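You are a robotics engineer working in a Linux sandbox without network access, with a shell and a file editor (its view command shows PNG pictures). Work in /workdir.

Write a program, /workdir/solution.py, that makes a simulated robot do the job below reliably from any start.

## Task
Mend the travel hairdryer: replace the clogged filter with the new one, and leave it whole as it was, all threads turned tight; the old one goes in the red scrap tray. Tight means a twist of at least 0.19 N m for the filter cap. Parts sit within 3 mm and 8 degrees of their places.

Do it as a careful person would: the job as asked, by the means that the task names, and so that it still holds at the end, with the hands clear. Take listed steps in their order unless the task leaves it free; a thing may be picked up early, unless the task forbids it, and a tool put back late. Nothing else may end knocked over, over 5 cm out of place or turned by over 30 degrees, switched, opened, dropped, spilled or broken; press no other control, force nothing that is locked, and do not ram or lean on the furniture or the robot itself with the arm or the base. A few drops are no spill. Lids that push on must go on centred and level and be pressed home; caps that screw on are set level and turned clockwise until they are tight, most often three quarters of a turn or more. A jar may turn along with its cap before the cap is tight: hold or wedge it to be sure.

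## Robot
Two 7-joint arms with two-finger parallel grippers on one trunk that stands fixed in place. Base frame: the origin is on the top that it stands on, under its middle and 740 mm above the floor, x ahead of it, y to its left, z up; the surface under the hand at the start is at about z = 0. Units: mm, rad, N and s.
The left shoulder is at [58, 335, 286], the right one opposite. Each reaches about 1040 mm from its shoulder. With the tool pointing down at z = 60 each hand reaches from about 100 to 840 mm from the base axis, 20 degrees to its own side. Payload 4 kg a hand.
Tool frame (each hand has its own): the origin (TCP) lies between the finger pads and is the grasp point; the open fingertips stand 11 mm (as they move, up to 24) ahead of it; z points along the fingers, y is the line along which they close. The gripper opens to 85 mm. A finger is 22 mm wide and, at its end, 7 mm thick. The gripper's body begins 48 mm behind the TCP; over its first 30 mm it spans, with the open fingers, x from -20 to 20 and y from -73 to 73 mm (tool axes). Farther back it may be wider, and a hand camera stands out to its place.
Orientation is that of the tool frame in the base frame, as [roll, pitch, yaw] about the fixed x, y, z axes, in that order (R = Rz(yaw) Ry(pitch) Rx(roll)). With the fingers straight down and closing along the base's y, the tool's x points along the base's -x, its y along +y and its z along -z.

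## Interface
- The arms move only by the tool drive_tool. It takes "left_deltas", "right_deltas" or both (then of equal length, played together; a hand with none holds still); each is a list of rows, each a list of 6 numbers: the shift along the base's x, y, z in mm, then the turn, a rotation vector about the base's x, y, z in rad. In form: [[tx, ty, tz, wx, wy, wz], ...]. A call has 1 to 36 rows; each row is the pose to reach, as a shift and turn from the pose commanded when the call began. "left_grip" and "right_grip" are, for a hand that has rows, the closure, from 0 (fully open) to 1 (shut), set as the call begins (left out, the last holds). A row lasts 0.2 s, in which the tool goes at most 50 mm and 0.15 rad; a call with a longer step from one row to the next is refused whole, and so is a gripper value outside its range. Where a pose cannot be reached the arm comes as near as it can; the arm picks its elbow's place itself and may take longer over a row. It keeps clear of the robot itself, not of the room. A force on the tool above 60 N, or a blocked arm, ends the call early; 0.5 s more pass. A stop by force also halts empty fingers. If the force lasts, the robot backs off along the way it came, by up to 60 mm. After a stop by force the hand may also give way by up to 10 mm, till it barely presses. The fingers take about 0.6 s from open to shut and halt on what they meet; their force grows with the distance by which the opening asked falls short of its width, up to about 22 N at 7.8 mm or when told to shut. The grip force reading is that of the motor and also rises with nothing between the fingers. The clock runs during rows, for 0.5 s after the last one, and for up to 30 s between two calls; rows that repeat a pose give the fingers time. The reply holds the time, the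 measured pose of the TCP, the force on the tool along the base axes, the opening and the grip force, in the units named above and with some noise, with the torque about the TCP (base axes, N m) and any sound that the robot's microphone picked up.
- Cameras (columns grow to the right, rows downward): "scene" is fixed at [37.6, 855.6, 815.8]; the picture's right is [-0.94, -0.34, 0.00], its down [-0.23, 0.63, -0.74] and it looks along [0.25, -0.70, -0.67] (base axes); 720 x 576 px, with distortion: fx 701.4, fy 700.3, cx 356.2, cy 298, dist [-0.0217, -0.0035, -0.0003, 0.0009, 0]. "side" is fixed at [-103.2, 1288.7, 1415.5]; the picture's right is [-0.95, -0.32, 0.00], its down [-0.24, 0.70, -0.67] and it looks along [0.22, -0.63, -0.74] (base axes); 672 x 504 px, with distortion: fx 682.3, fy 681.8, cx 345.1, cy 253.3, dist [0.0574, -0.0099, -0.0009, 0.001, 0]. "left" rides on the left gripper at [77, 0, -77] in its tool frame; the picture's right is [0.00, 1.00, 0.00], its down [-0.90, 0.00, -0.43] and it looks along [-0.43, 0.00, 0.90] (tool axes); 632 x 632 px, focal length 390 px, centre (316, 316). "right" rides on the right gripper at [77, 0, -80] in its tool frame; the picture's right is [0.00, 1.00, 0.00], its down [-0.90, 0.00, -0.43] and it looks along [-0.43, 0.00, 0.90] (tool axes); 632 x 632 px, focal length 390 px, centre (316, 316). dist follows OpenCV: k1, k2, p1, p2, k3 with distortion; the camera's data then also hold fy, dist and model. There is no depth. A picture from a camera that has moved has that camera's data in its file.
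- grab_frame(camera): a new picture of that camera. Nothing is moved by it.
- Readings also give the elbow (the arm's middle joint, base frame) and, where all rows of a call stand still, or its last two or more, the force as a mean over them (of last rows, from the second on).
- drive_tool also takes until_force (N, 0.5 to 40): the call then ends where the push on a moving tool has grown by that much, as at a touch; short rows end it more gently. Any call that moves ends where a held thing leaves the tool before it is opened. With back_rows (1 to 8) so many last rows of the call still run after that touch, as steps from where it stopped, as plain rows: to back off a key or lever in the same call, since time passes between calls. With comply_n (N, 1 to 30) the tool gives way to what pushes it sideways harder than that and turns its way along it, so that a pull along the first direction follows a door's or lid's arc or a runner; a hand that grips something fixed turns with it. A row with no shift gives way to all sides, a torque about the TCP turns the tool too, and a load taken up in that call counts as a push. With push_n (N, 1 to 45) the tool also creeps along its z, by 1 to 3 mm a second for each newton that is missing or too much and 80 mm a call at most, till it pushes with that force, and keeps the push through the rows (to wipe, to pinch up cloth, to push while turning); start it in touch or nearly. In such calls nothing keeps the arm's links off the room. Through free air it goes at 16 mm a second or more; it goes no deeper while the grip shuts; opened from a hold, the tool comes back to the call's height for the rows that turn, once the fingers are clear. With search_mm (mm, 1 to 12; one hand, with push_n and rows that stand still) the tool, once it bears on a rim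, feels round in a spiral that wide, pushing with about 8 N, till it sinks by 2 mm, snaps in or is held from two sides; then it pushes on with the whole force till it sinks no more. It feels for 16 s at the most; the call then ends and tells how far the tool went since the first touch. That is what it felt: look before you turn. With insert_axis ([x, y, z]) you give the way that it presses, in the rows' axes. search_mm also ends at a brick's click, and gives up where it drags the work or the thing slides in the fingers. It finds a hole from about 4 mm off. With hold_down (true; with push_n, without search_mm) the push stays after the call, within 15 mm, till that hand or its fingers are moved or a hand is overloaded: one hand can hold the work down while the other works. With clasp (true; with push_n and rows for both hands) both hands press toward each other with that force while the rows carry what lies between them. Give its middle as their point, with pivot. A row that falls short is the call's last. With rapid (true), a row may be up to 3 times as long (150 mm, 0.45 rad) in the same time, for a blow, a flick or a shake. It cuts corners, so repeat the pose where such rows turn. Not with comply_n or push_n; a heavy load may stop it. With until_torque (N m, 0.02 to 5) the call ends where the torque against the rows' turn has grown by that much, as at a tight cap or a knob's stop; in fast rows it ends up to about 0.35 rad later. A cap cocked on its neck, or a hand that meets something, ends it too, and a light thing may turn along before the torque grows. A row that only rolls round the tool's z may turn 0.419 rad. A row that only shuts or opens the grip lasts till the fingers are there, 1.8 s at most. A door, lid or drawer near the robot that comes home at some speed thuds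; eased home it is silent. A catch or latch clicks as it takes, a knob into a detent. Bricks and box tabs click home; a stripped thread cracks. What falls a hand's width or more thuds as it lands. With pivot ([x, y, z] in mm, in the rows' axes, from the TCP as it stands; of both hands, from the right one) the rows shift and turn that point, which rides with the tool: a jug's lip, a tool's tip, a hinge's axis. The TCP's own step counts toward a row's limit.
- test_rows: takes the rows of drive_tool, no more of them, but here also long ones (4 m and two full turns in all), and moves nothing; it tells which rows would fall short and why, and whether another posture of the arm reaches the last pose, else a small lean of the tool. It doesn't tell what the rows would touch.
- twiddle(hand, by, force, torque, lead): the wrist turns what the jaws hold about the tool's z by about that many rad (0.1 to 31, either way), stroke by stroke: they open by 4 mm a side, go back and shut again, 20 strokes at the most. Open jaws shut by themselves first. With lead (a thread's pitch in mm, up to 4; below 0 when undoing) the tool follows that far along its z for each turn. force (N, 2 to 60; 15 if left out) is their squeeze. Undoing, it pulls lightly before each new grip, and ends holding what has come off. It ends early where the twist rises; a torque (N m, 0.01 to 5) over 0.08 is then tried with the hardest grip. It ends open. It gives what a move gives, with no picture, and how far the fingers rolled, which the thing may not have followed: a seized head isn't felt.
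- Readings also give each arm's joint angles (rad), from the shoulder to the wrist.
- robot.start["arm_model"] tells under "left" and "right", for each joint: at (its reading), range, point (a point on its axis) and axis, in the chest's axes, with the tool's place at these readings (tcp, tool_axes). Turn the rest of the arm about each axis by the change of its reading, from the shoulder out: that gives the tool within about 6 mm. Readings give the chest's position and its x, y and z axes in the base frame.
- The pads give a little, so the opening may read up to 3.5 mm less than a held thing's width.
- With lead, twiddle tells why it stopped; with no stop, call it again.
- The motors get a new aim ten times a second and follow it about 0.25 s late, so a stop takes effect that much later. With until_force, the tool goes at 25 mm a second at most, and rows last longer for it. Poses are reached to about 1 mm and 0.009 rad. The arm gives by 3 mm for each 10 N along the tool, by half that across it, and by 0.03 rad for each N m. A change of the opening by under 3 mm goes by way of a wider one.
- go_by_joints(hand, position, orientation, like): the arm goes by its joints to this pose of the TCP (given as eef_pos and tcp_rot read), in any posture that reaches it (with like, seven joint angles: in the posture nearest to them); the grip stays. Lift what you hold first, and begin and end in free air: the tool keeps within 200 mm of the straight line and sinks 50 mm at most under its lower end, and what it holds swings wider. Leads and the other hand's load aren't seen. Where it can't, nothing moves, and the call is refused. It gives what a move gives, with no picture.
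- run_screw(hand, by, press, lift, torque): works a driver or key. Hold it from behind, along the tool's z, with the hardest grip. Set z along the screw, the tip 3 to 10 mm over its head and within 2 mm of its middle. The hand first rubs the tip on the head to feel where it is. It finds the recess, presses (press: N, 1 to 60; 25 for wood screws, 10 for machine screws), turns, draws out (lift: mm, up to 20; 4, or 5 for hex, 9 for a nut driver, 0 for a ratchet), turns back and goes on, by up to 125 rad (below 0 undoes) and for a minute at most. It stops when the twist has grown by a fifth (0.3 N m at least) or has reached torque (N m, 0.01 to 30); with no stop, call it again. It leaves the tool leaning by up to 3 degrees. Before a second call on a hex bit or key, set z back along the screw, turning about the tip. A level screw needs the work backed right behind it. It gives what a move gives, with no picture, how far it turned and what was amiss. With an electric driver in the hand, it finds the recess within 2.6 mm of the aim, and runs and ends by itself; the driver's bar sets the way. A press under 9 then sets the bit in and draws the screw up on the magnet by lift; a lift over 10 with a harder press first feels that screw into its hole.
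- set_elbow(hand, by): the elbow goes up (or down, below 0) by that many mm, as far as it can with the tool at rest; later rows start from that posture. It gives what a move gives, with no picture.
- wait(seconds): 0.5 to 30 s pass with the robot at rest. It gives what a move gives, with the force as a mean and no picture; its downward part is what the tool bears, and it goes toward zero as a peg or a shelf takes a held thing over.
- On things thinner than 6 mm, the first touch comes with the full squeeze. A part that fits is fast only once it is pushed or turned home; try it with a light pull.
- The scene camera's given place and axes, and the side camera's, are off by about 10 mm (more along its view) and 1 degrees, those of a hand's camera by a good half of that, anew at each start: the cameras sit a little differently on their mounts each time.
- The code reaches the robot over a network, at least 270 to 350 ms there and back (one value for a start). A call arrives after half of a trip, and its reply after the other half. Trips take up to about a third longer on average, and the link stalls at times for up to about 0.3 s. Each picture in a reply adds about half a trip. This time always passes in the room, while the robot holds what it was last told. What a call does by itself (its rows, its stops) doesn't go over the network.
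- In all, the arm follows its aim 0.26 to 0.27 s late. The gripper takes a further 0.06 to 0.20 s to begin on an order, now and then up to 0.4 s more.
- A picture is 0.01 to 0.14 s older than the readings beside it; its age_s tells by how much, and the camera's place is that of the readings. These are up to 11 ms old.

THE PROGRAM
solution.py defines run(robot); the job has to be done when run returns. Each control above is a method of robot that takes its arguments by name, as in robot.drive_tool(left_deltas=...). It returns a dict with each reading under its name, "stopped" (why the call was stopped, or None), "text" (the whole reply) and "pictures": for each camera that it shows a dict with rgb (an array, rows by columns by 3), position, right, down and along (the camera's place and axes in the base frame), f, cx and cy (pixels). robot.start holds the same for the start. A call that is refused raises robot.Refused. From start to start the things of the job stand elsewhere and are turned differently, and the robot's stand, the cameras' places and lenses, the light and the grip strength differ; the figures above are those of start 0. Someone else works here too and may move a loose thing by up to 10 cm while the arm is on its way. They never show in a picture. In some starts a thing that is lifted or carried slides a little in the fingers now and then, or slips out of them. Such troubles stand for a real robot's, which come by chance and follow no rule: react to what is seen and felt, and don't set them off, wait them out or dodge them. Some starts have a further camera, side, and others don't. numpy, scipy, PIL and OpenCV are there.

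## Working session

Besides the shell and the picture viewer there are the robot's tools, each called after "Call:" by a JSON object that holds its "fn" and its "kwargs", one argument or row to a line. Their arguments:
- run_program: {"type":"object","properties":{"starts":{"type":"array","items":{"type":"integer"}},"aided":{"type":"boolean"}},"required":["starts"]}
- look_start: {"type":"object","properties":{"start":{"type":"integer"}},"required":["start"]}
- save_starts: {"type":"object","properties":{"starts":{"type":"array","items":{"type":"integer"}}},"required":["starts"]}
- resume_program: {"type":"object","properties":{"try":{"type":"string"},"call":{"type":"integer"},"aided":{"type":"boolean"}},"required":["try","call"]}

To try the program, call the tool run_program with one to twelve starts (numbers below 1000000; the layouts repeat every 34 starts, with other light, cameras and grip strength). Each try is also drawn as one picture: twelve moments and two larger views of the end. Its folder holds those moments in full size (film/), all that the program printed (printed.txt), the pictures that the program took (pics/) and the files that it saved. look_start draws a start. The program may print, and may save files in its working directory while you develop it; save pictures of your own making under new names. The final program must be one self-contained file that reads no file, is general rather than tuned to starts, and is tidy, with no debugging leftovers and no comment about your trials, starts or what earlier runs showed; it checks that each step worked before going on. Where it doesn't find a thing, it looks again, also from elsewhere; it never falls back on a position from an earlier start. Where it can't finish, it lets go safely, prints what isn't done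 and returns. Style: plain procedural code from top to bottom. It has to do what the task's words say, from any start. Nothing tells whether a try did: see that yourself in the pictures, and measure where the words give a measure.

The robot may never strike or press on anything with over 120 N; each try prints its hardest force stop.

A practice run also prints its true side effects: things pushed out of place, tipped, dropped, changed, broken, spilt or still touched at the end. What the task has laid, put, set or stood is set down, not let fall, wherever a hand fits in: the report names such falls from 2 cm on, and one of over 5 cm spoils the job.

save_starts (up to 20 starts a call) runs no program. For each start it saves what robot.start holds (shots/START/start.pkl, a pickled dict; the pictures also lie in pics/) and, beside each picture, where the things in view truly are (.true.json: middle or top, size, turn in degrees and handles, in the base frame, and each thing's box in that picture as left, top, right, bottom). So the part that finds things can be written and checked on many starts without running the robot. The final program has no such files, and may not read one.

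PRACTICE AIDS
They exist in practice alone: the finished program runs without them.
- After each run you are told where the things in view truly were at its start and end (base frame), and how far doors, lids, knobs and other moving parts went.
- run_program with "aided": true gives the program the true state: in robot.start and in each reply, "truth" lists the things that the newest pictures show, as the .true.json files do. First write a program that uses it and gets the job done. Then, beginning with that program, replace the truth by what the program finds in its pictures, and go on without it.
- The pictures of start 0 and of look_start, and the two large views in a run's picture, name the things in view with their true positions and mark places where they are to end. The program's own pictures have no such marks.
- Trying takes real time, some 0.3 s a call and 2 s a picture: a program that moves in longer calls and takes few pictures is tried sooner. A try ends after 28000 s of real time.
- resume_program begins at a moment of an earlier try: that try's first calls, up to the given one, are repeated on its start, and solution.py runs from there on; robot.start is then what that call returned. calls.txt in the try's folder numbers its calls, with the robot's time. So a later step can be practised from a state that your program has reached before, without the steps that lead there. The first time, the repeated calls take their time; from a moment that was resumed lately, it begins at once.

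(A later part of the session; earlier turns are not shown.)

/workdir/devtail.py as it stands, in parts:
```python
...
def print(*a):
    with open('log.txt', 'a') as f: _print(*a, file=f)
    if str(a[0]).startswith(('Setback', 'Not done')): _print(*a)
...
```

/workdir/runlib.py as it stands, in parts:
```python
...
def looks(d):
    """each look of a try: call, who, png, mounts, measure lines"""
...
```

```bash
cd /workdir && sed -n 420,800p prog.py
```

```text
        for lean in leans:
            for roll in np.radians(np.arange(-135, 136, 15)):
                axes = frame(outward + roll, lean)
                p = position_for(axes)
                body = p + points @ axes.T
                room = min(clearance(body, walls).min(), max(front, p[0]) + 120 - body[:, 0].max())
                if room > 4 and suits(axes) and in_range(hand, p, axes):
                    regrasp = 30 * (hand != job.worker) + 20 * (abs(lean) > 0.01) + 20 * abs(lean)
                    camera_out = apart(p + 100 * axes[:, 0], job.axis) / 30
                    found.append((regrasp + 2 * max(0, 20 - room) + 3 * abs(roll) + camera_out, hand, axes))
    return [(hand, axes) for _, hand, axes in sorted(found, key=lambda option: option[0])]


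def free_spots(part):
    """Places on bare table, among the things that stand on it, best first."""
    half, res = 400, 2.0
    bare = bare_table(job.survey, at_height(job.axis, 0.0), half, res)[::5, ::5]
    x, y = np.meshgrid(*[c + np.arange(-half, half + 1, 5 * res) for c in job.axis[:2]])
    spots = np.column_stack([x.ravel(), y.ravel(), np.zeros(x.size)])
    walls = obstacles()
    ends = np.array([end[:2] for wall in walls for end in wall[:2]])
    room = np.minimum(bare.ravel(), clearance(spots, walls))
    usable = (room > part.radius + 12) & np.all((spots[:, :2] > ends.min(0)) & (spots[:, :2] < ends.max(0) + 10), axis=1)
    if job.tray:
        usable &= np.linalg.norm(spots - job.tray.middle, axis=1) > 70
    from_dryer = np.linalg.norm((spots - job.axis)[:, :2], axis=1)
    from_arms = np.min([np.linalg.norm((spots - s)[:, :2], axis=1) for s in job.shoulder.values()], axis=0)
    cost = 0.1 * from_dryer - 0.25 * np.minimum(from_arms, 240) - np.minimum(room, 75)
    return spots[usable][np.argsort(cost[usable])]


# ---------------------------------------------------------------- moving

def measured(hand):
    axes = Rotation.from_euler("xyz", job.reply[hand + "_tcp_rot"]).as_matrix()
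    return np.array(job.reply[hand + "_eef_pos"], float), axes


def holds(hand, part):
    return abs(job.reply[hand + "_gripper_width"] - 2 * part.radius) < 5


def rows_to(hand, poses):
    """The poses as rows from the hand's present aim; turns of over half a circle stay continuous."""
    p0, axes0 = job.aim[hand]
    rows, last = [], np.zeros(3)
    for p, axes in poses:
        turn = Rotation.from_matrix(axes @ axes0.T).as_rotvec()
        if np.linalg.norm(turn - last) > np.pi:
            turn *= 1 - 2 * np.pi / np.linalg.norm(turn)
        rows.append(np.r_[p - p0, turn].tolist())
        last = turn
    return {hand + "_deltas": rows}


def drive(hand, poses, opening=None, **options):
    """Play the poses and tell whether the hand arrived; losing what it holds is a setback."""
    if opening is not None:
        options[hand + "_grip"] = float(np.clip(1 - opening / 85, 0, 1))
    for first in range(0, len(poses), 36):
        batch = poses[first:first + 36]
        job.reply = job.robot.drive_tool(**rows_to(hand, batch), **options)
        (p, axes), (goal, goal_axes) = measured(hand), batch[-1]
        arrived = (not job.reply["stopped"] and np.linalg.norm(p - goal) < 10
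                   and Rotation.from_matrix(axes @ goal_axes.T).magnitude() < 0.03)
        job.aim[hand] = batch[-1] if arrived else (p, axes)
        if job.held and not holds(job.held.hand, job.held.part):
            name, job.held = job.held.part.name, None
            raise Setback(f"the {name} has left the fingers")
        if not arrived:
            return False
    return True


def line(start, p, step=40.0):
    """Poses in a straight line from the start pose to p."""
    n = max(1, int(np.ceil(np.linalg.norm(p - start[0]) / step)))
    return [(start[0] + (p - start[0]) * (i + 1) / n, start[1]) for i in range(n)]


def move(hand, p, step=40.0, opening=None):
    if not drive(hand, line(job.aim[hand], p, step), opening):
        raise Setback(f"the {hand} hand did not get to {np.round(p)}")


def rise(hand, z, opening=None):
    """Go straight up to z, as far as the arm can."""
    p = job.aim[hand][0]
    drive(hand, line(job.aim[hand], at_height(p, max(z, p[2])), 30.0), opening)


def set_opening(hand, opening):
    drive(hand, [job.aim[hand]] * 4, opening)


def route(hand, p, axes):
    """Poses up to the carrying height and on to p, in an arc about the nearest arm base."""
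    p0, axes0 = job.aim[hand]
    start = at_height(p0, max(p0[2], min(p[2], CARRY_Z)))
    poses = line(job.aim[hand], start) if start[2] > p0[2] + 2 else []
    own = job.shoulder[hand]
    pivot = min(job.shoulder.values(), key=lambda s: min(apart(s, p0), apart(s, p)))
    (yaw0, lean0), (yaw, lean) = yaw_and_lean(axes0), yaw_and_lean(axes)
    wrist = job.sense[hand] * job.reply[hand + "_joint angles"][6]
    roll0 = wrist + wrap(yaw0 - bearing(own, p0) - wrist)
    a = np.array([bearing(pivot, p0), apart(pivot, p0), start[2], roll0, lean0])
    b = np.array([bearing(pivot, p), apart(pivot, p), p[2], wrap(yaw - bearing(own, p)), lean])
    last = (start, axes0)
    for share in np.linspace(0, 1, 201)[1:]:
        angle, radius, z, roll, tip = a + (b - a) * share
        q = at_height(pivot + radius * unit(angle), z)
        pose = (q, frame(bearing(own, q) + roll, tip))
        turn = Rotation.from_matrix(pose[1] @ last[1].T).magnitude()
        if share == 1 or turn > 0.11 or np.linalg.norm(q - last[0]) > 36:
            poses.append(pose)
            last = pose
    return poses


def can_reach(hand, poses):
    sparse = poses[::-int(np.ceil(len(poses) / 36))][::-1]
    return "fall short" not in job.robot.test_rows(**rows_to(hand, sparse))["text"]


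def perch(hand, azimuth, radius=260.0):
    """A pose high over the table, at an azimuth counted toward the arm's own side."""
    shoulder = job.shoulder[hand]
    yaw = np.radians(azimuth) * np.sign(shoulder[1])
    return at_height(shoulder + radius * unit(yaw), SURVEY_Z), frame(yaw)


def unwind(hand):
    """Bring the arm back into its plain elbow-up posture, high over the table."""
    rise(hand, LOOK_Z)
    shoulder = job.shoulder[hand]
    yaw = float(bearing(shoulder, job.aim[hand][0]))
    p, axes = perch(hand, np.degrees(yaw) * np.sign(shoulder[1]), 320.0)
    plain = [float(job.sense[hand]) * yaw, 0.0, 0.0, 1.55, 0.0, 1.6, 0.0]
    for _ in range(2):
        try:
            job.reply = job.robot.go_by_joints(hand=hand, position=p.tolist(),
                                               orientation=[np.pi, 0.0, yaw], like=plain)
            job.aim[hand] = measured(hand)
            return
        except job.robot.Refused:
            drive(hand, route(hand, p, axes))


def raise_elbow(hand):
    """Bring the elbow back up if it has swung out to the side."""
    p, axes = job.aim[hand]
    across = unit(bearing(job.shoulder[hand], p - WRIST * axes[:, 2]) + np.pi / 2)
    if abs((job.reply[hand + "_elbow"] - job.shoulder[hand]) @ across) > 100:
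        job.reply = job.robot.set_elbow(hand=hand, by=200)


def travel(hand, p, axes, opening=None):
    if not drive(hand, route(hand, p, axes), opening):
        unwind(hand)
        if not drive(hand, route(hand, p, axes), opening):
            raise Setback(f"the {hand} hand did not get to {np.round(p)}")
    raise_elbow(hand)


def use(hand):
    """Get the other hand out of this one's way."""
    other = HANDS[hand == "left"]
    beside_work = job.axis is not None and job.axis[1] * job.shoulder[other][1] > 0
    p, axes = perch(other, 90 if beside_work else 0)
    if np.linalg.norm(job.aim[other][0] - p) > 20:
        travel(other, p, axes)
    job.active = hand


def hover(part, position_for, hands, leans, opening=None, suits=lambda axes: True):
    """Bring a hand over its work in a posture that can go straight down; return it, or None."""
    options = postures(part, position_for, hands, leans, suits)[:16]
    for unwound in (False, True):
        if options and unwound:
            unwind(options[0][0])
        for hand, axes in options:
            use(hand)
            p = position_for(axes)
            above = at_height(p, CARRY_Z)
            if (can_reach(hand, route(hand, above, axes) + line((above, axes), p))
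                    and drive(hand, route(hand, above, axes), opening)):
                raise_elbow(hand)
                return hand
    return None


def home_in(hand, p):
    """Come down on p in short steps, steering out the arm's own error on the way."""
    for height in (7.0, 4.5, 2.5, 1.2, 0.5, 0.0):
        error = p - measured(hand)[0]
        if height < 3 and np.linalg.norm(error[:2]) < 0.35:
            break
        move(hand, at_height(job.aim[hand][0] + 0.8 * error, p[2] + height))


def touch(hand, z, step=2.0):
    """Sink gently toward z and tell whether something was met on the way."""
    drive(hand, line(job.aim[hand], at_height(job.aim[hand][0], z), step), until_force=4)
    return bool(job.reply["stopped"])


def twiddle(hand, **options):
    """Turn the cap until the robot tells a reason to stop, and return that reason."""
    for _ in range(4):
        job.reply = job.robot.twiddle(hand=hand, force=25, **options)
        job.aim[hand] = measured(hand)
        if job.reply["stopped"]:
            break
    return str(job.reply["stopped"])


# ---------------------------------------------------------------- looking for things

def look_around(hand=None):
    """Yield ever more pictures: from over the hand's place, then from perches of both arms."""
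    shots = []
    if hand:
        use(hand)
        rise(hand, LOOK_Z, None if job.held else 85)
        p = job.aim[hand][0]
        for turn in (-0.7, 0.7):
            shots.append(look(hand))
            drive(hand, route(hand, at_height(p, AIM_Z), frame(bearing(job.shoulder[hand], p) + turn)))
        shots.append(look(hand))
        yield shots
    for radius in (260.0, 480.0):
        for side in HANDS:
            use(side)
            for azimuth in (-45, 0, 45, 90):
                arrived = drive(side, route(side, *perch(side, azimuth, radius)))
                shots.append(look(side))
                if not arrived:
                    unwind(side)
            yield shots


def on_dryer(top):
    return top[2] > NECK_Z


def seen_on_dryer(part):
    """Look at the dryer; return the sighting of the part unless what belongs under it shows better."""
    use(job.worker)
    travel(job.worker, at_height(job.axis, CARRY_Z), frame(job.yaw), 85)
    shot, under = look(job.worker), NEW if part is CAP else WELL
    seen = measure(shot, part, at_height(job.axis, part.seat + part.height + 5), reach=16, rise=10)
    beneath = measure(shot, under, at_height(job.axis, under.seat + under.height), reach=5, rise=1)
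    return seen if shows(seen, part) and seen.score > 0.85 * beneath.score else None


def search(part):
    """Find a part that is not where it was; return its highest point and its upward axis."""
    for batch, shots in enumerate(look_around(job.active)):
        for face in (part, UNDERSIDE.get(part.name)):
            group = face and find_round(shots, face, face.height)
            if group:
                return at_height(np.mean([seen.level for seen in group], axis=0), part.height), UP
        lying = find_lying(shots, part)
        if lying:
            middle, axis = lying
            return middle + part.radius * UP, axis if axis @ job.up[part.name] >= 0 else -axis
        seen = batch == 0 and seen_on_dryer(part)
        if seen:
            return seen.top, UP
    job.vacant = []
    raise Setback(f"the {part.name} is not to be seen")


def locate(part):
    if part.name not in job.place:
        job.place[part.name], job.up[part.name] = search(part)
    return job.place[part.name]


def search_tray():
    for shots in look_around(job.active):
        tray = find_tray(shots, tolerance=25)
        if tray:
            return tray
    raise Setback("the tray is not to be seen")


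def calibrate_on(hand, part, top, yaw):
    """Calibrate a hand's camera by looking at a part from several sides; return the part's top."""
    close = []
    for turn, z in ((0.0, 280.0), (-1.3, 215.0), (1.3, 215.0), (0.3, 192.0)):
        drive(hand, route(hand, at_height(top, z), frame(yaw + turn)), 85)
        seen = measure(look(hand), part, top, reach=25, rise=14)
        if shows(seen, part):
            close.append(seen)
        elif not close:
            break
    if len(close) < 3:
        raise Setback(f"the {part.name} does not show from close by")
    job.sightings.append(close)
    job.calibrated.add(hand)
    return calibrate()[-1]


def confirm(hand, part, reach, rise_by):
    """Look at a part where it was last known to stand and return the middle of its top face."""
    guess, shot = job.place.pop(part.name), look(hand)
    seen, face = measure(shot, part, guess, reach, rise_by), UNDERSIDE.get(part.name)
    if face and not on_dryer(guess):
        under = measure(shot, face, at_height(guess, face.height), reach, rise_by)
        if shows(under, face) and under.score > face.lead * seen.score and under.top[2] < face.height + 12:
            job.place[part.name], job.up[part.name] = at_height(under.level, part.height), -UP
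            raise Setback(f"the {part.name} stands on its head")
    if not shows(seen, part):
        job.vacant.append(guess)
        raise Setback(f"the {part.name} is not where it was")
    top = job.place[part.name] = seen.top if on_dryer(guess) else seen.level
    if apart(top, guess) > 10:
        raise Setback(f"the {part.name} has moved")
    return top


# ---------------------------------------------------------------- handling parts

def take(hand, part, top, up, grasp):
    """Go down around the part, shut the fingers and lift it; a cap on the dryer is unscrewed."""
    axes, place = job.aim[hand][1], job.place[part.name]
    home_in(hand, at_height(grasp, place[2] + 25))
    touch(hand, grasp[2], step=4.0)
    if measured(hand)[0][2] > grasp[2] + 4:
        del job.place[part.name]
        raise Setback(f"the fingers did not get down around the {part.name}")
    if part is CAP and on_dryer(place):
        if "come off" not in twiddle(hand, by=-16, lead=-3):
            raise Setback("the cap has not come off")
    else:
        set_opening(hand, 0)
    del job.place[part.name]
    if not holds(hand, part):
        job.vacant.append(place)
        raise Setback(f"the fingers missed the {part.name}")
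    job.held = SimpleNamespace(part=part, hand=hand, top=axes.T @ (top - grasp), up=axes.T @ up)
    job.vacant = []
    move(hand, job.aim[hand][0] + 25 * UP, step=5.0)
    rise(hand, CARRY_Z)


def laying_lean(up):
    """For a part held with this upward axis, the lean that sets it down as upright as can be."""
    upright = np.arctan2(-up[0], -up[2])
    for quarters, leeway in ((0, 0.6), (1, 0.25), (2, np.pi)):
        lean = upright - np.sign(upright) * quarters * np.pi / 2
        if abs(np.clip(lean, *STEEPEST) - lean) < leeway:
            return np.clip(lean, *STEEPEST)


def turn_over(part):
    """Give a tumbled part a quarter turn toward upright, or at least bring it into the open."""
    up, opening = job.up[part.name], 2 * part.radius + 22
    middle = job.place[part.name] - (part.height / 2 if up[2] else part.radius) * UP

    def position_for(axes):
        p, fingertips = middle - 8 * axes[:, 2], 11 * abs(axes[2, 0]) - 22.5 * axes[2, 2]
        return at_height(p, max(p[2], fingertips + TRAY_FLOOR + 2))

    def across(axes):
        return abs(axes[:, 1] @ up) < 0.14

    def gains(axes):
        return across(axes) and (frame(0, laying_lean(axes.T @ up)) @ axes.T @ up)[2] > up[2] + 0.6

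    hand = hover(part, position_for, HANDS, [*LEANS, STEEPEST[0]], opening, gains)
    if not hand:
        hand = hover(part, position_for, HANDS, LEANS, opening, across)
        job.blocked.append(middle)
    if not hand:
        raise Setback(f"no hand gets at the {part.name}")
    grasp = position_for(job.aim[hand][1])
    move(hand, grasp + 60 * UP)
    take(hand, part, middle + part.height / 2 * up, up, grasp)
    set_aside()
```

```bash
cd /workdir && sed -n 800,1080p prog.py; cat devtail.py; cat tumbletail.py
```

```text
    set_aside()
    if job.reply[hand + "_joint angles"][5] < 0:
        unwind(hand)


def pick_up(part):
    """Take the part from above, unless it is in a hand already, and return that hand."""
    if job.held:
        return job.held.hand
    top, opening = locate(part), 2 * part.radius + 18
    if job.up[part.name][2] < 1:
        turn_over(part)
        raise Setback(f"the {part.name} had tumbled")

    def position_for(axes):
        return top - part.pinch * UP - axes @ PINCH

    if on_dryer(top):
        hand = job.worker
        use(hand)
        travel(hand, at_height(top, CARRY_Z), frame(job.yaw), opening)
    else:
        hand = hover(part, position_for, HANDS, LEANS, opening)
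        if not hand:
            raise Setback(f"no hand gets at the {part.name}")
        if hand not in job.calibrated:
            outward = bearing(job.shoulder[hand], top)
            job.place[part.name] = calibrate_on(hand, part, job.place.pop(part.name), outward)
            return pick_up(part)
    axes = job.aim[hand][1]
    top = confirm(hand, part, reach=20, rise_by=12)
    move(hand, position_for(axes) + 40 * UP)
    top = confirm(hand, part, reach=12, rise_by=6)
    take(hand, part, top, UP, position_for(axes))
    return hand


def resting_on(spot):
    """For given tool axes, where the TCP is when the held part touches down on the spot."""
    held, part = job.held, job.held.part

    def position_for(axes):
        up = axes @ held.up
        underside = spot + (part.radius * np.hypot(up[0], up[1]) + part.height * max(0, -up[2])) * UP
        return underside + part.height * up - axes @ held.top

    return position_for


def release(spot):
    """Let go of the part on the spot; one that does not stand upright has to be looked for again."""
    hand, part = job.held.hand, job.held.part
    job.up[part.name], job.held = job.aim[hand][1] @ job.held.up, None
    if job.up[part.name][2] > 0.8:
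        job.place[part.name], job.up[part.name] = spot + part.height * UP, UP
    set_opening(hand, 2 * part.radius + 14)
    move(hand, job.aim[hand][0] + 40 * UP, step=15.0)
    rise(hand, CARRY_Z)


def set_down(spot):
    """Lower the held part on the spot and let go only once it bears on it."""
    hand, part = job.held.hand, job.held.part
    p = resting_on(spot)(job.aim[hand][1])
    move(hand, p + 36 * UP)
    if not touch(hand, p[2] - 12) or measured(hand)[0][2] > p[2] + part.pinch + 8:
        if spot[2] < TRAY_FLOOR:
            job.blocked.append(spot)
        raise Setback(f"the {part.name} did not come to rest where it should")
    release(spot)


def set_aside():
    """Stand the held part on a free spot from which the working hand can take it straight."""
    hand, part = job.held.hand, job.held.part
    lean, tried = laying_lean(job.held.up), []
    for spot in free_spots(part):
        pinch = spot + (part.height - part.pinch) * UP
        if (any(apart(spot, other) < 40 for other in tried)
                or not postures(part, lambda axes: pinch - axes @ PINCH, [job.worker], [0.0])
                or not postures(part, resting_on(spot), [hand], [lean])):
            continue
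        if hover(part, resting_on(spot), [hand], [lean]):
            return set_down(spot)
        tried.append(spot)
        if len(tried) == 4:
            break
    raise Setback(f"there is no free spot for the {part.name}")


def top_in_hand(shot):
    """Where the held part's top face is from the TCP; one that sits askew is put down again."""
    hand, part = job.held.hand, job.held.part
    p, axes = measured(hand)
    due = p + axes @ job.held.top
    seen = measure(shot, part, due - 5 * UP, reach=12, rise=10)
    if not shows(seen, part) or seen.tilt > 0.06 or apart(seen.top, due) > 6:
        set_aside()
        raise Setback(f"the {part.name} has shifted in the fingers")
    return seen.top - p


def bring_over_neck(part, target):
    """Hold the part level just over the dryer, whose axis is taken from the target seen in it."""
    hand = pick_up(part)
    if hand != job.worker or job.held.up[2] > -0.998:
        set_aside()
        raise Setback(f"the {part.name} has to be taken again from straight above")
    travel(hand, at_height(job.axis - 15 * unit(job.yaw), AIM_Z), frame(job.yaw))
    shot = look(hand)
    offset = top_in_hand(shot)
    seen = measure(shot, target, at_height(job.axis, target.seat + target.height), reach=12, rise=2)
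    if not shows(seen, target):
        set_aside()
        raise Setback(f"the {target.name} does not show in the dryer")
    job.axis = seen.level
    move(hand, at_height(job.axis, 166 + part.height) - offset)
    return top_in_hand(look(hand))


def lower_on_neck(part, offset, nudge=0.0):
    """Lower the held part on the dryer's axis until it touches; return the height of its underside."""
    hand = job.worker
    home_in(hand, at_height(job.axis + nudge, NECK_Z + 2 + part.height) - offset)
    if not touch(hand, part.seat - 6 + part.height - offset[2], step=1.5):
        raise Setback(f"the {part.name} met nothing in the dryer")
    return measured(hand)[0][2] + offset[2] - part.height


def check_seated(part):
    """Make sure that the part sits level at its full depth in the dryer."""
    seen = seen_on_dryer(part)
    if not seen:
        del job.place[part.name]
        raise Setback(f"the {part.name} is not on the dryer")
    job.place[part.name] = seen.top
    if abs(seen.top[2] - part.seat - part.height) > 2.2 or seen.tilt > 0.07:
        raise Setback(f"the {part.name} does not sit right")


# ---------------------------------------------------------------- the steps

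def find_things():
    """Find dryer, new filter and tray, choose the working hand and calibrate the cameras."""
    job.place, job.up, job.vacant = {}, {part.name: UP for part in (CAP, NEW, OLD)}, []
    job.mount = {hand: np.zeros(6) for hand in HANDS}
    for shots in look_around():
        cap, new = find_round(shots, CAP, CAP.seat + CAP.height), find_round(shots, NEW, NEW.height)
        if cap and new and find_tray(shots, tolerance=30):
            break
    else:
        raise Setback("the dryer, the new filter or the tray is not to be seen")
    job.survey, job.sightings, job.calibrated = shots, [cap, new], set()
    job.axis = calibrate()[0]
    job.handle = handle_yaw([seen.shot for seen in cap])
    hands = [hand for hand in HANDS if in_range(hand, job.axis, frame(0))]
    if not hands:
        raise Setback("the dryer is out of reach")
    job.worker = max(hands, key=lambda hand: apart(job.shoulder[hand], job.axis))
    outward, over = bearing(job.shoulder[job.worker], job.axis), at_height(job.axis, CARRY_Z)

    def crowding(yaw):
        points = np.vstack([over + hand_points(85) @ frame(yaw + turn).T for turn in (-1.3, 0, 1.3)])
        return np.maximum(0, 25 - clearance(points, obstacles())).sum() + abs(yaw - outward)

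    job.yaw = min(outward + np.linspace(-0.9, 0.9, 7), key=crowding)
    use(job.worker)
    job.axis = job.place[CAP.name] = calibrate_on(job.worker, CAP, job.axis, job.yaw)
    if apart(job.axis, cap[0].level) < 20:
        cap += job.sightings.pop()
    job.place[NEW.name] = calibrate()[1]
    job.tray = find_tray(shots, tolerance=35)


def take_cap_off():
    hand = pick_up(CAP)
    p, axes = job.aim[hand]
    drive(hand, route(hand, p, frame(bearing(job.shoulder[hand], p), yaw_and_lean(axes)[1])))
    set_aside()
    job.place[OLD.name] = at_height(job.axis, OLD.seat + OLD.height)


def in_tray(p):
    offset, yaw = p - job.tray.middle, job.tray.yaw
    return abs(offset @ unit(yaw)) < 45 and abs(offset @ unit(yaw + np.pi / 2)) < 35


def scrap_old_filter():
    tray = job.tray = job.tray or search_tray()
    if not job.held and in_tray(locate(OLD)):
        return
    hand = pick_up(OLD)
    if not hover(OLD, resting_on(tray.middle), [hand], LEANS):
        raise Setback("the hand does not get into the tray")
    move(hand, resting_on(tray.middle)(job.aim[hand][1]) + 110 * UP)
    # The held filter may hide the tray, so its place counts as unknown until it is seen afterwards.
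    job.tray, in_view = None, find_tray([look(hand)], tolerance=15)
    if in_view and apart(in_view.middle, tray.middle) > 10:
        raise Setback("the tray has moved")
    set_down(tray.middle)
    shot = look(hand)
    job.place.pop(OLD.name, None)
    seen = measure(shot, OLD, tray.middle + OLD.height * UP, reach=35, rise=4)
    if shows(seen, OLD):
        job.place[OLD.name], job.up[OLD.name] = seen.level, UP
    job.tray = find_tray([shot], tolerance=15) or search_tray()
    if not in_tray(locate(OLD)):
        raise Setback("the clogged filter is not in the tray")


def fit_new_filter():
    offset = bring_over_neck(NEW, WELL)
    ring = [unit(angle) for angle in np.radians([0, 180, 60, 240, 120, 300])]
    for nudge in [0.0, 0.0] + [r * way for r in (1.3, 2.5) for way in ring]:
        if lower_on_neck(NEW, offset, nudge) < NEW.seat + 2.5:
            release(at_height(job.axis, NEW.seat))
            return check_seated(NEW)
        move(job.worker, job.aim[job.worker][0] + 10 * UP)
        offset = top_in_hand(look(job.worker))
    raise Setback("the new filter does not go in")


def screw_cap_on():
    offset = bring_over_neck(CAP, NEW)
    if offset[2] < CAP.pinch - PINCH[2] - 7:
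        set_aside()
        raise Setback("the cap has slid down in the fingers")
    if lower_on_neck(CAP, offset) > NECK_Z + 3:
        raise Setback("the cap does not get down on the neck")
    job.held, job.place[CAP.name] = None, at_height(job.axis, CAP.seat + CAP.height)
    reason = twiddle(job.worker, by=18, lead=3, torque=TIGHT)
    set_opening(job.worker, 85)
    rise(job.worker, CARRY_Z)
    check_seated(CAP)
    if "torque asked for" not in reason:
        raise Setback("the cap has not become tight")


def insist(step, tries):
    """Run a step until it has worked, lifting the hand clear after each setback."""
    for attempt in range(tries):
        try:
            if attempt:
                if not job.held:
                    set_opening(job.active, job.reply[job.active + "_gripper_width"] + 12)
                rise(job.active, CARRY_Z)
            step()
            return True
        except (Setback, job.robot.Refused) as why:
            print("Setback:", why)
    return False


def clear_away():
    if job.held:
        set_aside()
    for hand in HANDS:
        rise(hand, LOOK_Z, 85)


def run(robot):
    start = robot.start
    chest, chest_axes = np.array(start["chest position"]), np.array(start["chest axes"]).T
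    job.robot, job.reply, job.shoulder, job.sense = robot, start, {}, {}
    for hand in HANDS:
        points = np.array(start["arm_model"][hand]["point"]) @ chest_axes.T + chest
        job.shoulder[hand] = at_height(points[0], points[1][2])
        job.sense[hand] = np.sign(start["arm_model"][hand]["axis"][0][2])
    job.aim = {hand: measured(hand) for hand in HANDS}
    job.active, job.axis, job.tray, job.held, job.blocked = HANDS[0], None, None, None, []

    steps = [("find the dryer, the new filter and the tray", find_things, 2),
             ("take the cap off", take_cap_off, 12),
             ("put the clogged filter in the tray", scrap_old_filter, 12),
             ("fit the new filter", fit_new_filter, 14),
             ("screw the cap on tight", screw_cap_on, 14)]
    while steps and insist(*steps[0][1:]):
        print("Done:", steps.pop(0)[0])
    insist(clear_away, 3)
    for what, _, _ in steps:
        print("Not done:", what)


# ---- development logging (not part of the final program)
_run, _measure, _calibrate = run, measure, calibrate
np.set_printoptions(precision=1, suppress=True, linewidth=200)
import sys as _sys
_print = print
def print(*a):
    with open('log.txt', 'a') as f: _print(*a, file=f)
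    if str(a[0]).startswith(('Setback', 'Not done')): _print(*a)
def _who():
    f = _sys._getframe(2); names = []
    while f and len(names) < 3:
        if f.f_code.co_name not in ('drive', 'move', '<genexpr>', '<listcomp>'): names.append(f.f_code.co_name)
        f = f.f_back
    return '<'.join(names)
class _Logged:
    def __init__(s, r): s.r, s.start, s.Refused, s.n = r, r.start, r.Refused, 0
    def __getattr__(s, name):
        def call(**kw):
            s.n += 1
            r = getattr(s.r, name)(**kw)
            h = kw.get('hand') or kw.get('camera') or ('left' if 'left_deltas' in kw else 'right')
            if name == 'grab_frame':
                print(f"#{s.n} look {h} {_who()}")
                if r.get('truth'): print('    TRUTH', [(t['name'], t['centre'], t['yaw'], t['tilt']) for t in r['truth'] if 'filter' in t['name']])
            elif name == 'test_rows':
                if 'fall short' in r['text']: print(f"#{s.n} test", r['text'][r['text'].find('('):][:110])
            else:
                extra = [l[:170] for l in r['text'].split('\n') if not l.startswith(('left_', 'right_', 'chest', 't:', 'truth', 'stopped')) and 'allow a turn' not in l]
                print(f"#{s.n} {r['t']:.0f}s {name[:5]} {_who()} {h[0]} p{r[h+'_eef_pos']} r{np.round(r[h+'_tcp_rot'][1:],2).tolist()} w{r[h+'_gripper_width']} q{np.round(r[h+'_joint angles'],1).tolist()}", (r['stopped'] or '')[:90], extra or '')
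            return r
        return call
def measure(shot, part, guess, reach, rise):
    s = _measure(shot, part, guess, reach, rise)
    if rise: print(f"    {part.name}: level{s.level} top{s.top} score {s.score:.2f} tilt {np.degrees(s.tilt):.1f} tone {s.tone:.2f} contrast {s.contrast:.2f}")
    return s
def calibrate():
    p = _calibrate(); print("    calib", p.tolist() and np.round(p,1).tolist(), {h: np.r_[m[:3], np.degrees(m[3:])] for h, m in job.mount.items()}); return p
def run(robot):
    _run(_Logged(robot)); print('yaw', getattr(job, 'yaw', None), 'handle', getattr(job, 'handle', None), 'tray', job.tray)


# ---- practice harness: lay the new filter and the cap on their sides before their steps
_fit, _screw, _tumbled = fit_new_filter, screw_cap_on, set()
def _tumble(part):
    if part.name not in _tumbled:
        _tumbled.add(part.name)
        print('DROP', part.name)
        locate(part)
        job.up[part.name] = -UP
        turn_over(part)
def fit_new_filter():
    _tumble(NEW); _fit()
def screw_cap_on():
    _tumble(CAP); _screw()
```

```bash
cd /workdir && cat runs/022_start7/log.txt | cut -c1-220 | head -120; cat runs/022_start7/calls.txt | head -60
```

```text
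#1 6s drive travel<use<look_around r p[319.8, -330.1, 400.4] r[-0.0, 0.0] w85.1 q[0.6, -0.2, 0.5, 1.7, 0.1, 1.6, -0.1]  
#2 14s drive look_around<find_things<insist l p[243.2, 145.7, 400.3] r[-0.0, -0.78] w85.3 q[0.5, -0.1, -0.2, 1.7, -0.0, 1.6, 0.0]  
#3 look left look<look_around<find_things
    TRUTH [('new filter', [334.0, 229.0, 11.0], -91.0, 0), ('filter cap', [203.0, 303.0, 151.0], 0.0, 0), ('clogged filter', [203.0, 303.0, 149.0], 0.0, 0)]
#4 16s drive look_around<find_things<insist l p[318.7, 329.9, 400.6] r[0.0, -0.0] w85.3 q[0.2, -0.1, 0.2, 1.7, 0.0, 1.6, -0.0]  
#5 look left look<look_around<find_things
    TRUTH [('new filter', [334.0, 229.0, 11.0], -91.0, 0), ('filter cap', [203.0, 303.0, 151.0], 0.0, 0), ('clogged filter', [203.0, 303.0, 149.0], 0.0, 0)]
#6 19s drive look_around<find_things<insist l p[242.4, 515.1, 402.2] r[-0.0, 0.78] w85.3 q[-0.2, -0.2, 0.5, 1.7, 0.1, 1.6, -0.1]  
#7 look left look<look_around<find_things
    TRUTH [('new filter', [334.0, 229.0, 11.0], -91.0, 0), ('filter cap', [203.0, 303.0, 151.0], 0.0, 0), ('clogged filter', [203.0, 303.0, 149.0], 0.0, 0)]
#8 22s drive look_around<find_things<insist l p[57.2, 590.0, 400.0] r[-0.0, 1.57] w85.3 q[-0.4, -0.3, 0.8, 1.7, 0.2, 1.6, -0.3]  
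#9 look left look<look_around<find_things
    TRUTH [('new filter', [334.0, 229.0, 11.0], -91.0, 0), ('filter cap', [203.0, 303.0, 151.0], 0.0, 0), ('clogged filter', [203.0, 303.0, 149.0], 0.0, 0)]
#10 29s drive travel<use<look_around l p[319.0, 329.2, 401.2] r[0.0, -0.0] w85.3 q[0.2, -0.1, 0.1, 1.7, 0.0, 1.6, -0.0]  
#11 31s drive look_around<find_things<insist r p[243.4, -145.9, 398.8] r[-0.0, 0.79] w85.1 q[0.9, -0.1, 0.1, 1.7, 0.0, 1.6, -0.0]  
#12 look right look<look_around<find_things
    TRUTH [('new filter', [334.0, 229.0, 11.0], -91.0, 0), ('filter cap', [203.0, 303.0, 151.0], 0.0, 0), ('clogged filter', [203.0, 303.0, 149.0], 0.0, 0)]
#13 34s drive look_around<find_things<insist r p[318.1, -329.3, 399.2] r[0.0, 0.0] w85.1 q[0.6, -0.2, 0.5, 1.7, 0.1, 1.6, -0.1]  
#14 look right look<look_around<find_things
    TRUTH [('new filter', [334.0, 229.0, 11.0], -91.0, 0), ('filter cap', [203.0, 303.0, 151.0], 0.0, 0), ('clogged filter', [203.0, 303.0, 149.0], 0.0, 0)]
#15 37s drive look_around<find_things<insist r p[242.9, -516.0, 400.0] r[0.0, -0.79] w85.1 q[0.3, -0.2, 0.8, 1.7, 0.2, 1.6, -0.3]  
#16 look right look<look_around<find_things
    TRUTH [('new filter', [334.0, 229.0, 11.0], -91.0, 0), ('filter cap', [203.0, 303.0, 151.0], 0.0, 0), ('clogged filter', [203.0, 303.0, 149.0], 0.0, 0)]
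#17 40s drive look_around<find_things<insist r p[59.5, -589.8, 399.4] r[0.0, -1.57] w85.1 q[-0.1, -0.4, 1.0, 1.7, 0.3, 1.7, -0.5]  
#18 look right look<look_around<find_things
    TRUTH [('new filter', [334.0, 229.0, 11.0], -91.0, 0), ('filter cap', [203.0, 303.0, 151.0], 0.0, 0), ('clogged filter', [203.0, 303.0, 149.0], 0.0, 0)]
#19 49s drive travel<use<look_around r p[319.6, -328.9, 399.8] r[0.0, -0.0] w85.1 q[0.6, -0.2, 0.5, 1.7, 0.1, 1.6, -0.1]  
#20 52s drive look_around<find_things<insist l p[402.4, -8.4, 399.4] r[0.0, -0.79] w85.3 q[0.7, 0.4, -0.1, 1.0, 0.1, 1.7, -0.0]  
#21 look left look<look_around<find_things
    TRUTH [('new filter', [334.0, 229.0, 11.0], -91.0, 0), ('filter cap', [203.0, 303.0, 151.0], 0.0, 0), ('clogged filter', [203.0, 303.0, 149.0], 0.0, 0)]
#22 57s drive look_around<find_things<insist l p[538.7, 330.0, 399.7] r[0.0, 0.0] w85.3 q[0.1, 0.4, 0.1, 1.0, -0.1, 1.7, 0.0]  
#23 look left look<look_around<find_things
    TRUTH [('new filter', [334.0, 229.0, 11.0], -91.0, 0), ('filter cap', [203.0, 303.0, 151.0], 0.0, 0), ('clogged filter', [203.0, 303.0, 149.0], 0.0, 0)]
#24 60s drive look_around<find_things<insist l p[401.7, 669.1, 397.3] r[0.0, 0.78] w85.3 q[-0.6, 0.4, 0.4, 1.1, -0.2, 1.7, 0.1]  
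#25 look left look<look_around<find_things
    TRUTH [('new filter', [334.0, 229.0, 11.0], -91.0, 0), ('filter cap', [203.0, 303.0, 151.0], 0.0, 0), ('clogged filter', [203.0, 303.0, 149.0], 0.0, 0)]
#26 64s drive look_around<find_things<insist l p[61.5, 811.2, 402.0] r[0.0, 1.57] w85.3 q[-1.2, 0.4, 0.7, 1.0, -0.3, 1.7, 0.2]  
#27 look left look<look_around<find_things
    TRUTH [('new filter', [334.0, 229.0, 11.0], -91.0, 0), ('filter cap', [203.0, 303.0, 151.0], 0.0, 0), ('clogged filter', [203.0, 303.0, 149.0], 0.0, 0)]
#28 76s drive travel<use<look_around l p[319.5, 328.5, 401.7] r[-0.0, -0.0] w85.3 q[-0.1, -0.1, -0.1, 1.7, -0.0, 1.6, 0.0]  
#29 80s drive look_around<find_things<insist r p[400.2, 7.1, 399.1] r[0.0, 0.79] w85.1 q[0.9, 0.4, 0.2, 1.1, -0.1, 1.7, 0.1]  
#30 look right look<look_around<find_things
    TRUTH [('new filter', [334.0, 229.0, 11.0], -91.0, 0), ('filter cap', [203.0, 303.0, 151.0], 0.0, 0), ('clogged filter', [203.0, 303.0, 149.0], 0.0, 0)]
#31 84s drive look_around<find_things<insist r p[541.5, -327.8, 401.7] r[0.0, 0.0] w85.1 q[0.3, 0.4, 0.5, 1.0, -0.2, 1.7, 0.2]  
#32 look right look<look_around<find_things
    TRUTH [('new filter', [334.0, 229.0, 11.0], -91.0, 0), ('filter cap', [203.0, 303.0, 151.0], 0.0, 0), ('clogged filter', [203.0, 303.0, 149.0], 0.0, 0)]
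#33 88s drive look_around<find_things<insist r p[401.7, -670.0, 401.8] r[0.0, -0.78] w85.1 q[-0.4, 0.5, 0.8, 1.0, -0.3, 1.7, 0.2]  
#34 look right look<look_around<find_things
    TRUTH [('new filter', [334.0, 229.0, 11.0], -91.0, 0), ('filter cap', [203.0, 303.0, 151.0], 0.0, 0), ('clogged filter', [203.0, 303.0, 149.0], 0.0, 0)]
#35 91s drive look_around<find_things<insist r p[332.6, -723.6, 394.6] r[-0.07, -0.9] w85.1 q[-0.4, 0.4, 0.8, 1.2, -0.3, 1.6, 0.3] stopped in row 6 (right hand): the force on the tool passed its limit at 65 N (the readin
#36 look right look<look_around<find_things
    TRUTH [('new filter', [334.0, 229.0, 11.0], -91.0, 0), ('filter cap', [203.0, 303.0, 151.0], 0.0, 0), ('clogged filter', [203.0, 303.0, 149.0], 0.0, 0)]
#37 93s drive rise<unwind<look_around r p[333.4, -722.5, 395.6] r[-0.07, -0.91] w85.1 q[-0.5, 0.4, 0.8, 1.2, -0.3, 1.6, 0.3]  ['stops so far: 1, the hardest at 65 N']
#38 97s go_by unwind<look_around<find_things r p[242.9, -592.7, 400.5] r[0.0, -0.97] w85.1 q[-0.9, 0.0, 0.0, 1.5, -0.0, 1.6, 0.0]  ['stops so far: 1, the hardest at 65 N']
Setback: the dryer, the new filter or the tray is not to be seen
#39 108s drive set_opening<insist<run r p[242.9, -592.6, 400.5] r[0.0, -0.97] w85.1 q[-0.9, 0.0, 0.0, 1.5, -0.0, 1.6, 0.0]  ['stops so far: 1, the hardest at 65 N']
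#40 109s drive rise<insist<run r p[242.9, -592.6, 400.5] r[0.0, -0.97] w85.1 q[-0.9, 0.0, 0.0, 1.5, -0.0, 1.6, 0.0]  ['stops so far: 1, the hardest at 65 N']
#41 112s drive travel<use<look_around r p[319.5, -326.5, 401.0] r[-0.01, 0.01] w85.1 q[-0.5, -0.1, -0.5, 1.7, -0.1, 1.6, 0.1]  ['stops so far: 1, the hardest at 65 N']
#42 114s drive look_around<find_things<insist l p[243.8, 144.6, 399.6] r[0.0, -0.78] w85.3 q[0.3, -0.1, -0.4, 1.7, -0.1, 1.6, 0.1]  ['stops so far: 1, the hardest at 65 N']
#43 look left look<look_around<find_things
    TRUTH [('new filter', [334.0, 229.0, 11.0], -91.0, 0), ('filter cap', [203.0, 303.0, 151.0], 0.0, 0), ('clogged filter', [203.0, 303.0, 149.0], 0.0, 0)]
#44 118s drive look_around<find_things<insist l p[318.9, 327.2, 403.1] r[-0.0, -0.0] w85.3 q[-0.1, -0.1, -0.0, 1.7, -0.0, 1.6, 0.0]  ['stops so far: 1, the hardest at 65 N']
#45 look left look<look_around<find_things
    TRUTH [('new filter', [334.0, 229.0, 11.0], -91.0, 0), ('filter cap', [203.0, 303.0, 151.0], 0.0, 0), ('clogged filter', [203.0, 303.0, 149.0], 0.0, 0)]
#46 121s drive look_around<find_things<insist l p[241.9, 512.8, 401.1] r[0.0, 0.78] w85.3 q[-0.4, -0.2, 0.3, 1.7, 0.0, 1.6, -0.1]  ['stops so far: 1, the hardest at 65 N']
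#47 look left look<look_around<find_things
    TRUTH [('new filter', [334.0, 229.0, 11.0], -91.0, 0), ('filter cap', [203.0, 303.0, 151.0], 0.0, 0), ('clogged filter', [203.0, 303.0, 149.0], 0.0, 0)]
#48 123s drive look_around<find_things<insist l p[59.3, 591.8, 402.9] r[-0.0, 1.57] w85.3 q[-0.7, -0.2, 0.7, 1.7, 0.1, 1.6, -0.2]  ['stops so far: 1, the hardest at 65 N']
#49 look left look<look_around<find_things
    TRUTH [('new filter', [334.0, 229.0, 11.0], -91.0, 0), ('filter cap', [203.0, 303.0, 151.0], 0.0, 0), ('clogged filter', [203.0, 303.0, 149.0], 0.0, 0)]
#50 130s drive travel<use<look_around l p[317.0, 328.6, 402.1] r[0.0, -0.0] w85.3 q[-0.1, -0.1, -0.0, 1.7, -0.0, 1.6, 0.0]  ['stops so far: 1, the hardest at 65 N']
#51 133s drive look_around<find_things<insist r p[243.6, -146.2, 401.0] r[-0.0, 0.79] w85.1 q[-0.2, -0.2, -0.8, 1.7, -0.1, 1.6, 0.2]  ['stops so far: 1, the hardest at 65 N']
#52 look right look<look_around<find_things
    TRUTH [('new filter', [334.0, 229.0, 11.0], -91.0, 0), ('filter cap', [203.0, 303.0, 151.0], 0.0, 0), ('clogged filter', [203.0, 303.0, 149.0], 0.0, 0)]
#53 136s drive look_around<find_things<insist r p[319.5, -327.9, 399.6] r[-0.0, 0.01] w85.1 q[-0.5, -0.1, -0.4, 1.7, -0.0, 1.6, 0.1]  ['stops so far: 1, the hardest at 65 N']
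#54 look right look<look_around<find_things
    TRUTH [('new filter', [334.0, 229.0, 11.0], -91.0, 0), ('filter cap', [203.0, 303.0, 151.0], 0.0, 0), ('clogged filter', [203.0, 303.0, 149.0], 0.0, 0)]
#55 139s drive look_around<find_things<insist r p[242.9, -512.1, 398.6] r[-0.0, -0.78] w85.1 q[-0.9, -0.1, -0.1, 1.7, -0.0, 1.6, 0.0]  ['stops so far: 1, the hardest at 65 N']
#56 look right look<look_around<find_things
    TRUTH [('new filter', [334.0, 229.0, 11.0], -91.0, 0), ('filter cap', [203.0, 303.0, 151.0], 0.0, 0), ('clogged filter', [203.0, 303.0, 149.0], 0.0, 0)]
#57 142s drive look_around<find_things<insist r p[59.3, -589.5, 402.5] r[-0.0, -1.57] w85.1 q[-1.2, -0.2, 0.3, 1.7, 0.0, 1.6, -0.1]  ['stops so far: 1, the hardest at 65 N']
#58 look right look<look_around<find_things
    TRUTH [('new filter', [334.0, 229.0, 11.0], -91.0, 0), ('filter cap', [203.0, 303.0, 151.0], 0.0, 0), ('clogged filter', [203.0, 303.0, 149.0], 0.0, 0)]
#59 151s drive travel<use<look_around r p[320.6, -329.3, 400.4] r[-0.0, 0.0] w85.1 q[-0.5, -0.1, -0.4, 1.7, -0.1, 1.6, 0.1]  ['stops so far: 1, the hardest at 65 N']
#60 155s drive look_around<find_things<insist l p[401.4, -9.1, 404.2] r[0.0, -0.79] w85.3 q[0.6, 0.4, -0.4, 1.0, 0.2, 1.7, -0.1]  ['stops so far: 1, the hardest at 65 N']
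#61 look left look<look_around<find_things
    TRUTH [('new filter', [334.0, 229.0, 11.0], -91.0, 0), ('filter cap', [203.0, 303.0, 151.0], 0.0, 0), ('clogged filter', [203.0, 303.0, 149.0], 0.0, 0)]
#62 159s drive look_around<find_things<insist l p[537.0, 329.0, 401.6] r[-0.0, -0.0] w85.3 q[-0.1, 0.4, -0.1, 1.0, 0.0, 1.7, -0.0]  ['stops so far: 1, the hardest at 65 N']
#63 look left look<look_around<find_things
    TRUTH [('new filter', [334.0, 229.0, 11.0], -91.0, 0), ('filter cap', [203.0, 303.0, 151.0], 0.0, 0), ('clogged filter', [203.0, 303.0, 149.0], 0.0, 0)]
#64 163s drive look_around<find_things<insist l p[397.4, 665.1, 403.6] r[-0.0, 0.78] w85.3 q[-0.7, 0.4, 0.2, 1.1, -0.1, 1.7, 0.0]  ['stops so far: 1, the hardest at 65 N']
#65 look left look<look_around<find_things
    TRUTH [('new filter', [334.0, 229.0, 11.0], -91.0, 0), ('filter cap', [203.0, 303.0, 151.0], 0.0, 0), ('clogged filter', [203.0, 303.0, 149.0], 0.0, 0)]
#66 166s drive look_around<find_things<insist l p[59.2, 808.3, 399.6] r[0.0, 1.57] w85.3 q[-1.3, 0.4, 0.4, 1.1, -0.2, 1.7, 0.1]  ['stops so far: 1, the hardest at 65 N']
#67 look left look<look_around<find_things
    TRUTH [('new filter', [334.0, 229.0, 11.0], -91.0, 0), ('filter cap', [203.0, 303.0, 151.0], 0.0, 0), ('clogged filter', [203.0, 303.0, 149.0], 0.0, 0)]
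#68 180s drive travel<use<look_around l p[319.5, 328.5, 400.1] r[0.0, 0.0] w85.3 q[-0.3, -0.1, -0.2, 1.7, -0.0, 1.6, 0.1]  ['stops so far: 1, the hardest at 65 N']
#69 183s drive look_around<find_things<insist r p[398.5, 5.6, 400.7] r[-0.0, 0.79] w85.1 q[0.4, 0.5, -0.8, 1.0, 0.4, 1.7, -0.3]  ['stops so far: 1, the hardest at 65 N']
#70 look right look<look_around<find_things
    TRUTH [('new filter', [334.0, 229.0, 11.0], -91.0, 0), ('filter cap', [203.0, 303.0, 151.0], 0.0, 0), ('clogged filter', [203.0, 303.0, 149.0], 0.0, 0)]
#71 188s drive look_around<find_things<insist r p[540.1, -328.3, 399.9] r[-0.0, 0.0] w85.1 q[-0.3, 0.5, -0.6, 1.0, 0.3, 1.7, -0.2]  ['stops so far: 1, the hardest at 65 N']
#72 look right look<look_around<find_things
    TRUTH [('new filter', [334.0, 229.0, 11.0], -91.0, 0), ('filter cap', [203.0, 303.0, 151.0], 0.0, 0), ('clogged filter', [203.0, 303.0, 149.0], 0.0, 0)]
#73 192s drive look_around<find_things<insist r p[397.8, -668.3, 398.7] r[0.0, -0.78] w85.1 q[-1.0, 0.4, -0.4, 1.0, 0.2, 1.7, -0.1]  ['stops so far: 1, the hardest at 65 N']
#74 look right look<look_around<find_things
    TRUTH [('new filter', [334.0, 229.0, 11.0], -91.0, 0), ('filter cap', [203.0, 303.0, 151.0], 0.0, 0), ('clogged filter', [203.0, 303.0, 149.0], 0.0, 0)]
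#75 194s drive look_around<find_things<insist r p[339.9, -705.5, 405.4] r[-0.08, -0.99] w85.1 q[-1.2, 0.3, -0.2, 1.2, -0.1, 1.6, -0.0] stopped in row 7 (right hand): the arm was blocked (hand on something outside); the c
#76 look right look<look_around<find_things
    TRUTH [('new filter', [334.0, 229.0, 11.0], -91.0, 0), ('filter cap', [203.0, 303.0, 151.0], 0.0, 0), ('clogged filter', [203.0, 303.0, 149.0], 0.0, 0)]
#77 197s drive rise<unwind<look_around r p[338.0, -706.5, 404.4] r[-0.07, -1.02] w85.1 q[-1.2, 0.3, -0.2, 1.2, -0.1, 1.6, -0.0]  ['stops so far: 2, the hardest at 65 N']
#78 199s go_by unwind<look_around<find_things r p[250.4, -587.3, 399.9] r[0.0, -0.94] w85.1 q[-1.0, 0.0, -0.0, 1.5, 0.0, 1.6, 0.0]  ['stops so far: 2, the hardest at 65 N']
Setback: the dryer, the new filter or the tray is not to be seen
#79 209s drive rise<clear_away<insist l p[319.4, 328.5, 400.0] r[0.0, -0.0] w85.3 q[-0.3, -0.1, -0.2, 1.7, -0.0, 1.6, 0.1]  ['stops so far: 2, the hardest at 65 N']
#80 210s drive rise<clear_away<insist r p[250.4, -587.6, 400.0] r[0.0, -0.94] w85.1 q[-1.0, 0.0, -0.0, 1.5, 0.0, 1.6, 0.0]  ['stops so far: 2, the hardest at 65 N']
Not done: find the dryer, the new filter and the tray
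Not done: take the cap off
Not done: put the clogged filter in the tray
Not done: fit the new filter
Not done: screw the cap on tight
yaw None handle None tray None
1 5.8 s drive_tool
2 13.5 s drive_tool
3 13.8 s grab_frame
4 16.3 s drive_tool
5 16.6 s grab_frame
6 19.0 s drive_tool
7 19.4 s grab_frame
8 22.0 s drive_tool
9 22.3 s grab_frame
10 28.6 s drive_tool
11 30.8 s drive_tool
12 31.2 s grab_frame
13 33.8 s drive_tool
14 34.1 s grab_frame
15 36.7 s drive_tool
16 37.0 s grab_frame
17 39.6 s drive_tool
18 39.9 s grab_frame
19 48.7 s drive_tool
20 52.4 s drive_tool
21 52.7 s grab_frame
22 56.7 s drive_tool
23 57.0 s grab_frame
24 60.3 s drive_tool
25 60.6 s grab_frame
26 64.4 s drive_tool
27 64.8 s grab_frame
28 76.3 s drive_tool
29 80.0 s drive_tool
30 80.3 s grab_frame
31 84.3 s drive_tool
32 84.7 s grab_frame
33 88.5 s drive_tool
34 88.8 s grab_frame
35 90.9 s drive_tool
36 91.2 s grab_frame
37 92.6 s drive_tool
38 96.6 s go_by_joints
39 108.0 s drive_tool
40 109.1 s drive_tool
41 111.8 s drive_tool
42 114.2 s drive_tool
43 114.5 s grab_frame
44 117.9 s drive_tool
45 118.2 s grab_frame
46 120.6 s drive_tool
47 121.0 s grab_frame
48 123.4 s drive_tool
49 123.8 s grab_frame
50 130.3 s drive_tool
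51 132.6 s drive_tool
52 132.9 s grab_frame
53 136.2 s drive_tool
54 136.5 s grab_frame
55 138.9 s drive_tool
56 139.2 s grab_frame
57 141.8 s drive_tool
58 142.1 s grab_frame
59 150.9 s drive_tool
60 154.6 s drive_tool
```

```bash
cd /workdir && cat runlib.py; cat > e17.py <<'EOF'
import sys, numpy as np
from runlib import *
import prog as P
np.set_printoptions(precision=2, suppress=True, linewidth=200)
d=sys.argv[1]
L=looks(d)
print(len(L), type(L[0]))
print(L[0])
EOF
python e17.py runs/022_start7 | cut -c1-400; ls runs/022_start7 runs/022_start7/pics | head -40
```

```text
import glob,re,json,numpy as np,cv2
from types import SimpleNamespace
def vec(s): return np.array([float(x) for x in s.replace(',',' ').split()])
def load_shot(png):
    j=json.load(open(png[:-4]+'.json')); rgb=cv2.imread(png)[...,::-1].copy()
    hand=png[:-4].split('_')[-1]
    return SimpleNamespace(hand=hand,rgb=rgb,eye=np.array(j['position'],float),f=j['f'],axes=np.column_stack([j['right'],j['down'],j['along']]),
        lens=np.array([[j['f'],0,j['cx']],[0,j['f'],j['cy']],[0,0,1]]),tone=np.median(rgb[:370:4,::4]),png=png)
def looks(d):
    """each look of a try: call, who, png, mounts, measure lines"""
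    pics=[p for p in sorted(glob.glob(d+'/pics/*.png')) if not p.split('/')[-1].startswith('000')]
    mount={'left':np.zeros(6),'right':np.zeros(6)}; out=[]; dropped=False
    for l in open(d+'/log.txt'):
        if l.startswith('DROP'): dropped=True
        m=re.match(r'#(\d+) look (\w+) (.*)',l)
        if m:
            if len(out)>=len(pics): break
            out.append(SimpleNamespace(call=int(m.group(1)),who=m.group(3),png=pics[len(out)],mount=mount,meas=[],dropped=dropped,truth=None))
        if l.startswith('    TRUTH'): out[-1].truth={t[0]:t[1:] for t in eval(l[10:])}
        if l.startswith('    calib'):
            a=[vec(x) for x in re.findall(r'array\(\[([^\]]*)\]',l)]
            mount={h:np.r_[v[:3],np.radians(v[3:])] for h,v in zip(('left','right'),a)}
        m=re.match(r'    ([a-z ]+): level\[([^\]]*)\] top\[([^\]]*)\] score ([\d.-]+)',l)
        if m: out[-1].meas.append((m.group(1),vec(m.group(2)),vec(m.group(3)),float(m.group(4))))
    return out
32 <class 'types.SimpleNamespace'>
namespace(call=3, who='look<look_around<find_things', png='runs/022_start7/pics/005_left.png', mount={'left': array([0., 0., 0., 0., 0., 0.]), 'right': array([0., 0., 0., 0., 0., 0.])}, meas=[], dropped=False, truth={'new filter': ([334.0, 229.0, 11.0], -91.0, 0), 'filter cap': ([203.0, 303.0, 151.0], 0.0, 0), 'clogged filter': ([203.0, 303.0, 149.0], 0.0, 0)})
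runs/022_start7:
calls.txt
film
film.png
log.txt
pics
printed.txt
solution.py

runs/022_start7/pics:
000_left.json
000_left.png
000_right.json
000_right.png
000_scene.json
000_scene.png
000_side.json
000_side.png
005_left.json
005_left.png
007_left.json
007_left.png
010_left.json
010_left.png
012_left.json
012_left.png
016_right.json
016_right.png
019_right.json
019_right.png
021_right.json
021_right.png
024_right.json
024_right.png
028_left.json
028_left.png
031_left.json
031_left.png
033_left.json
033_left.png
```

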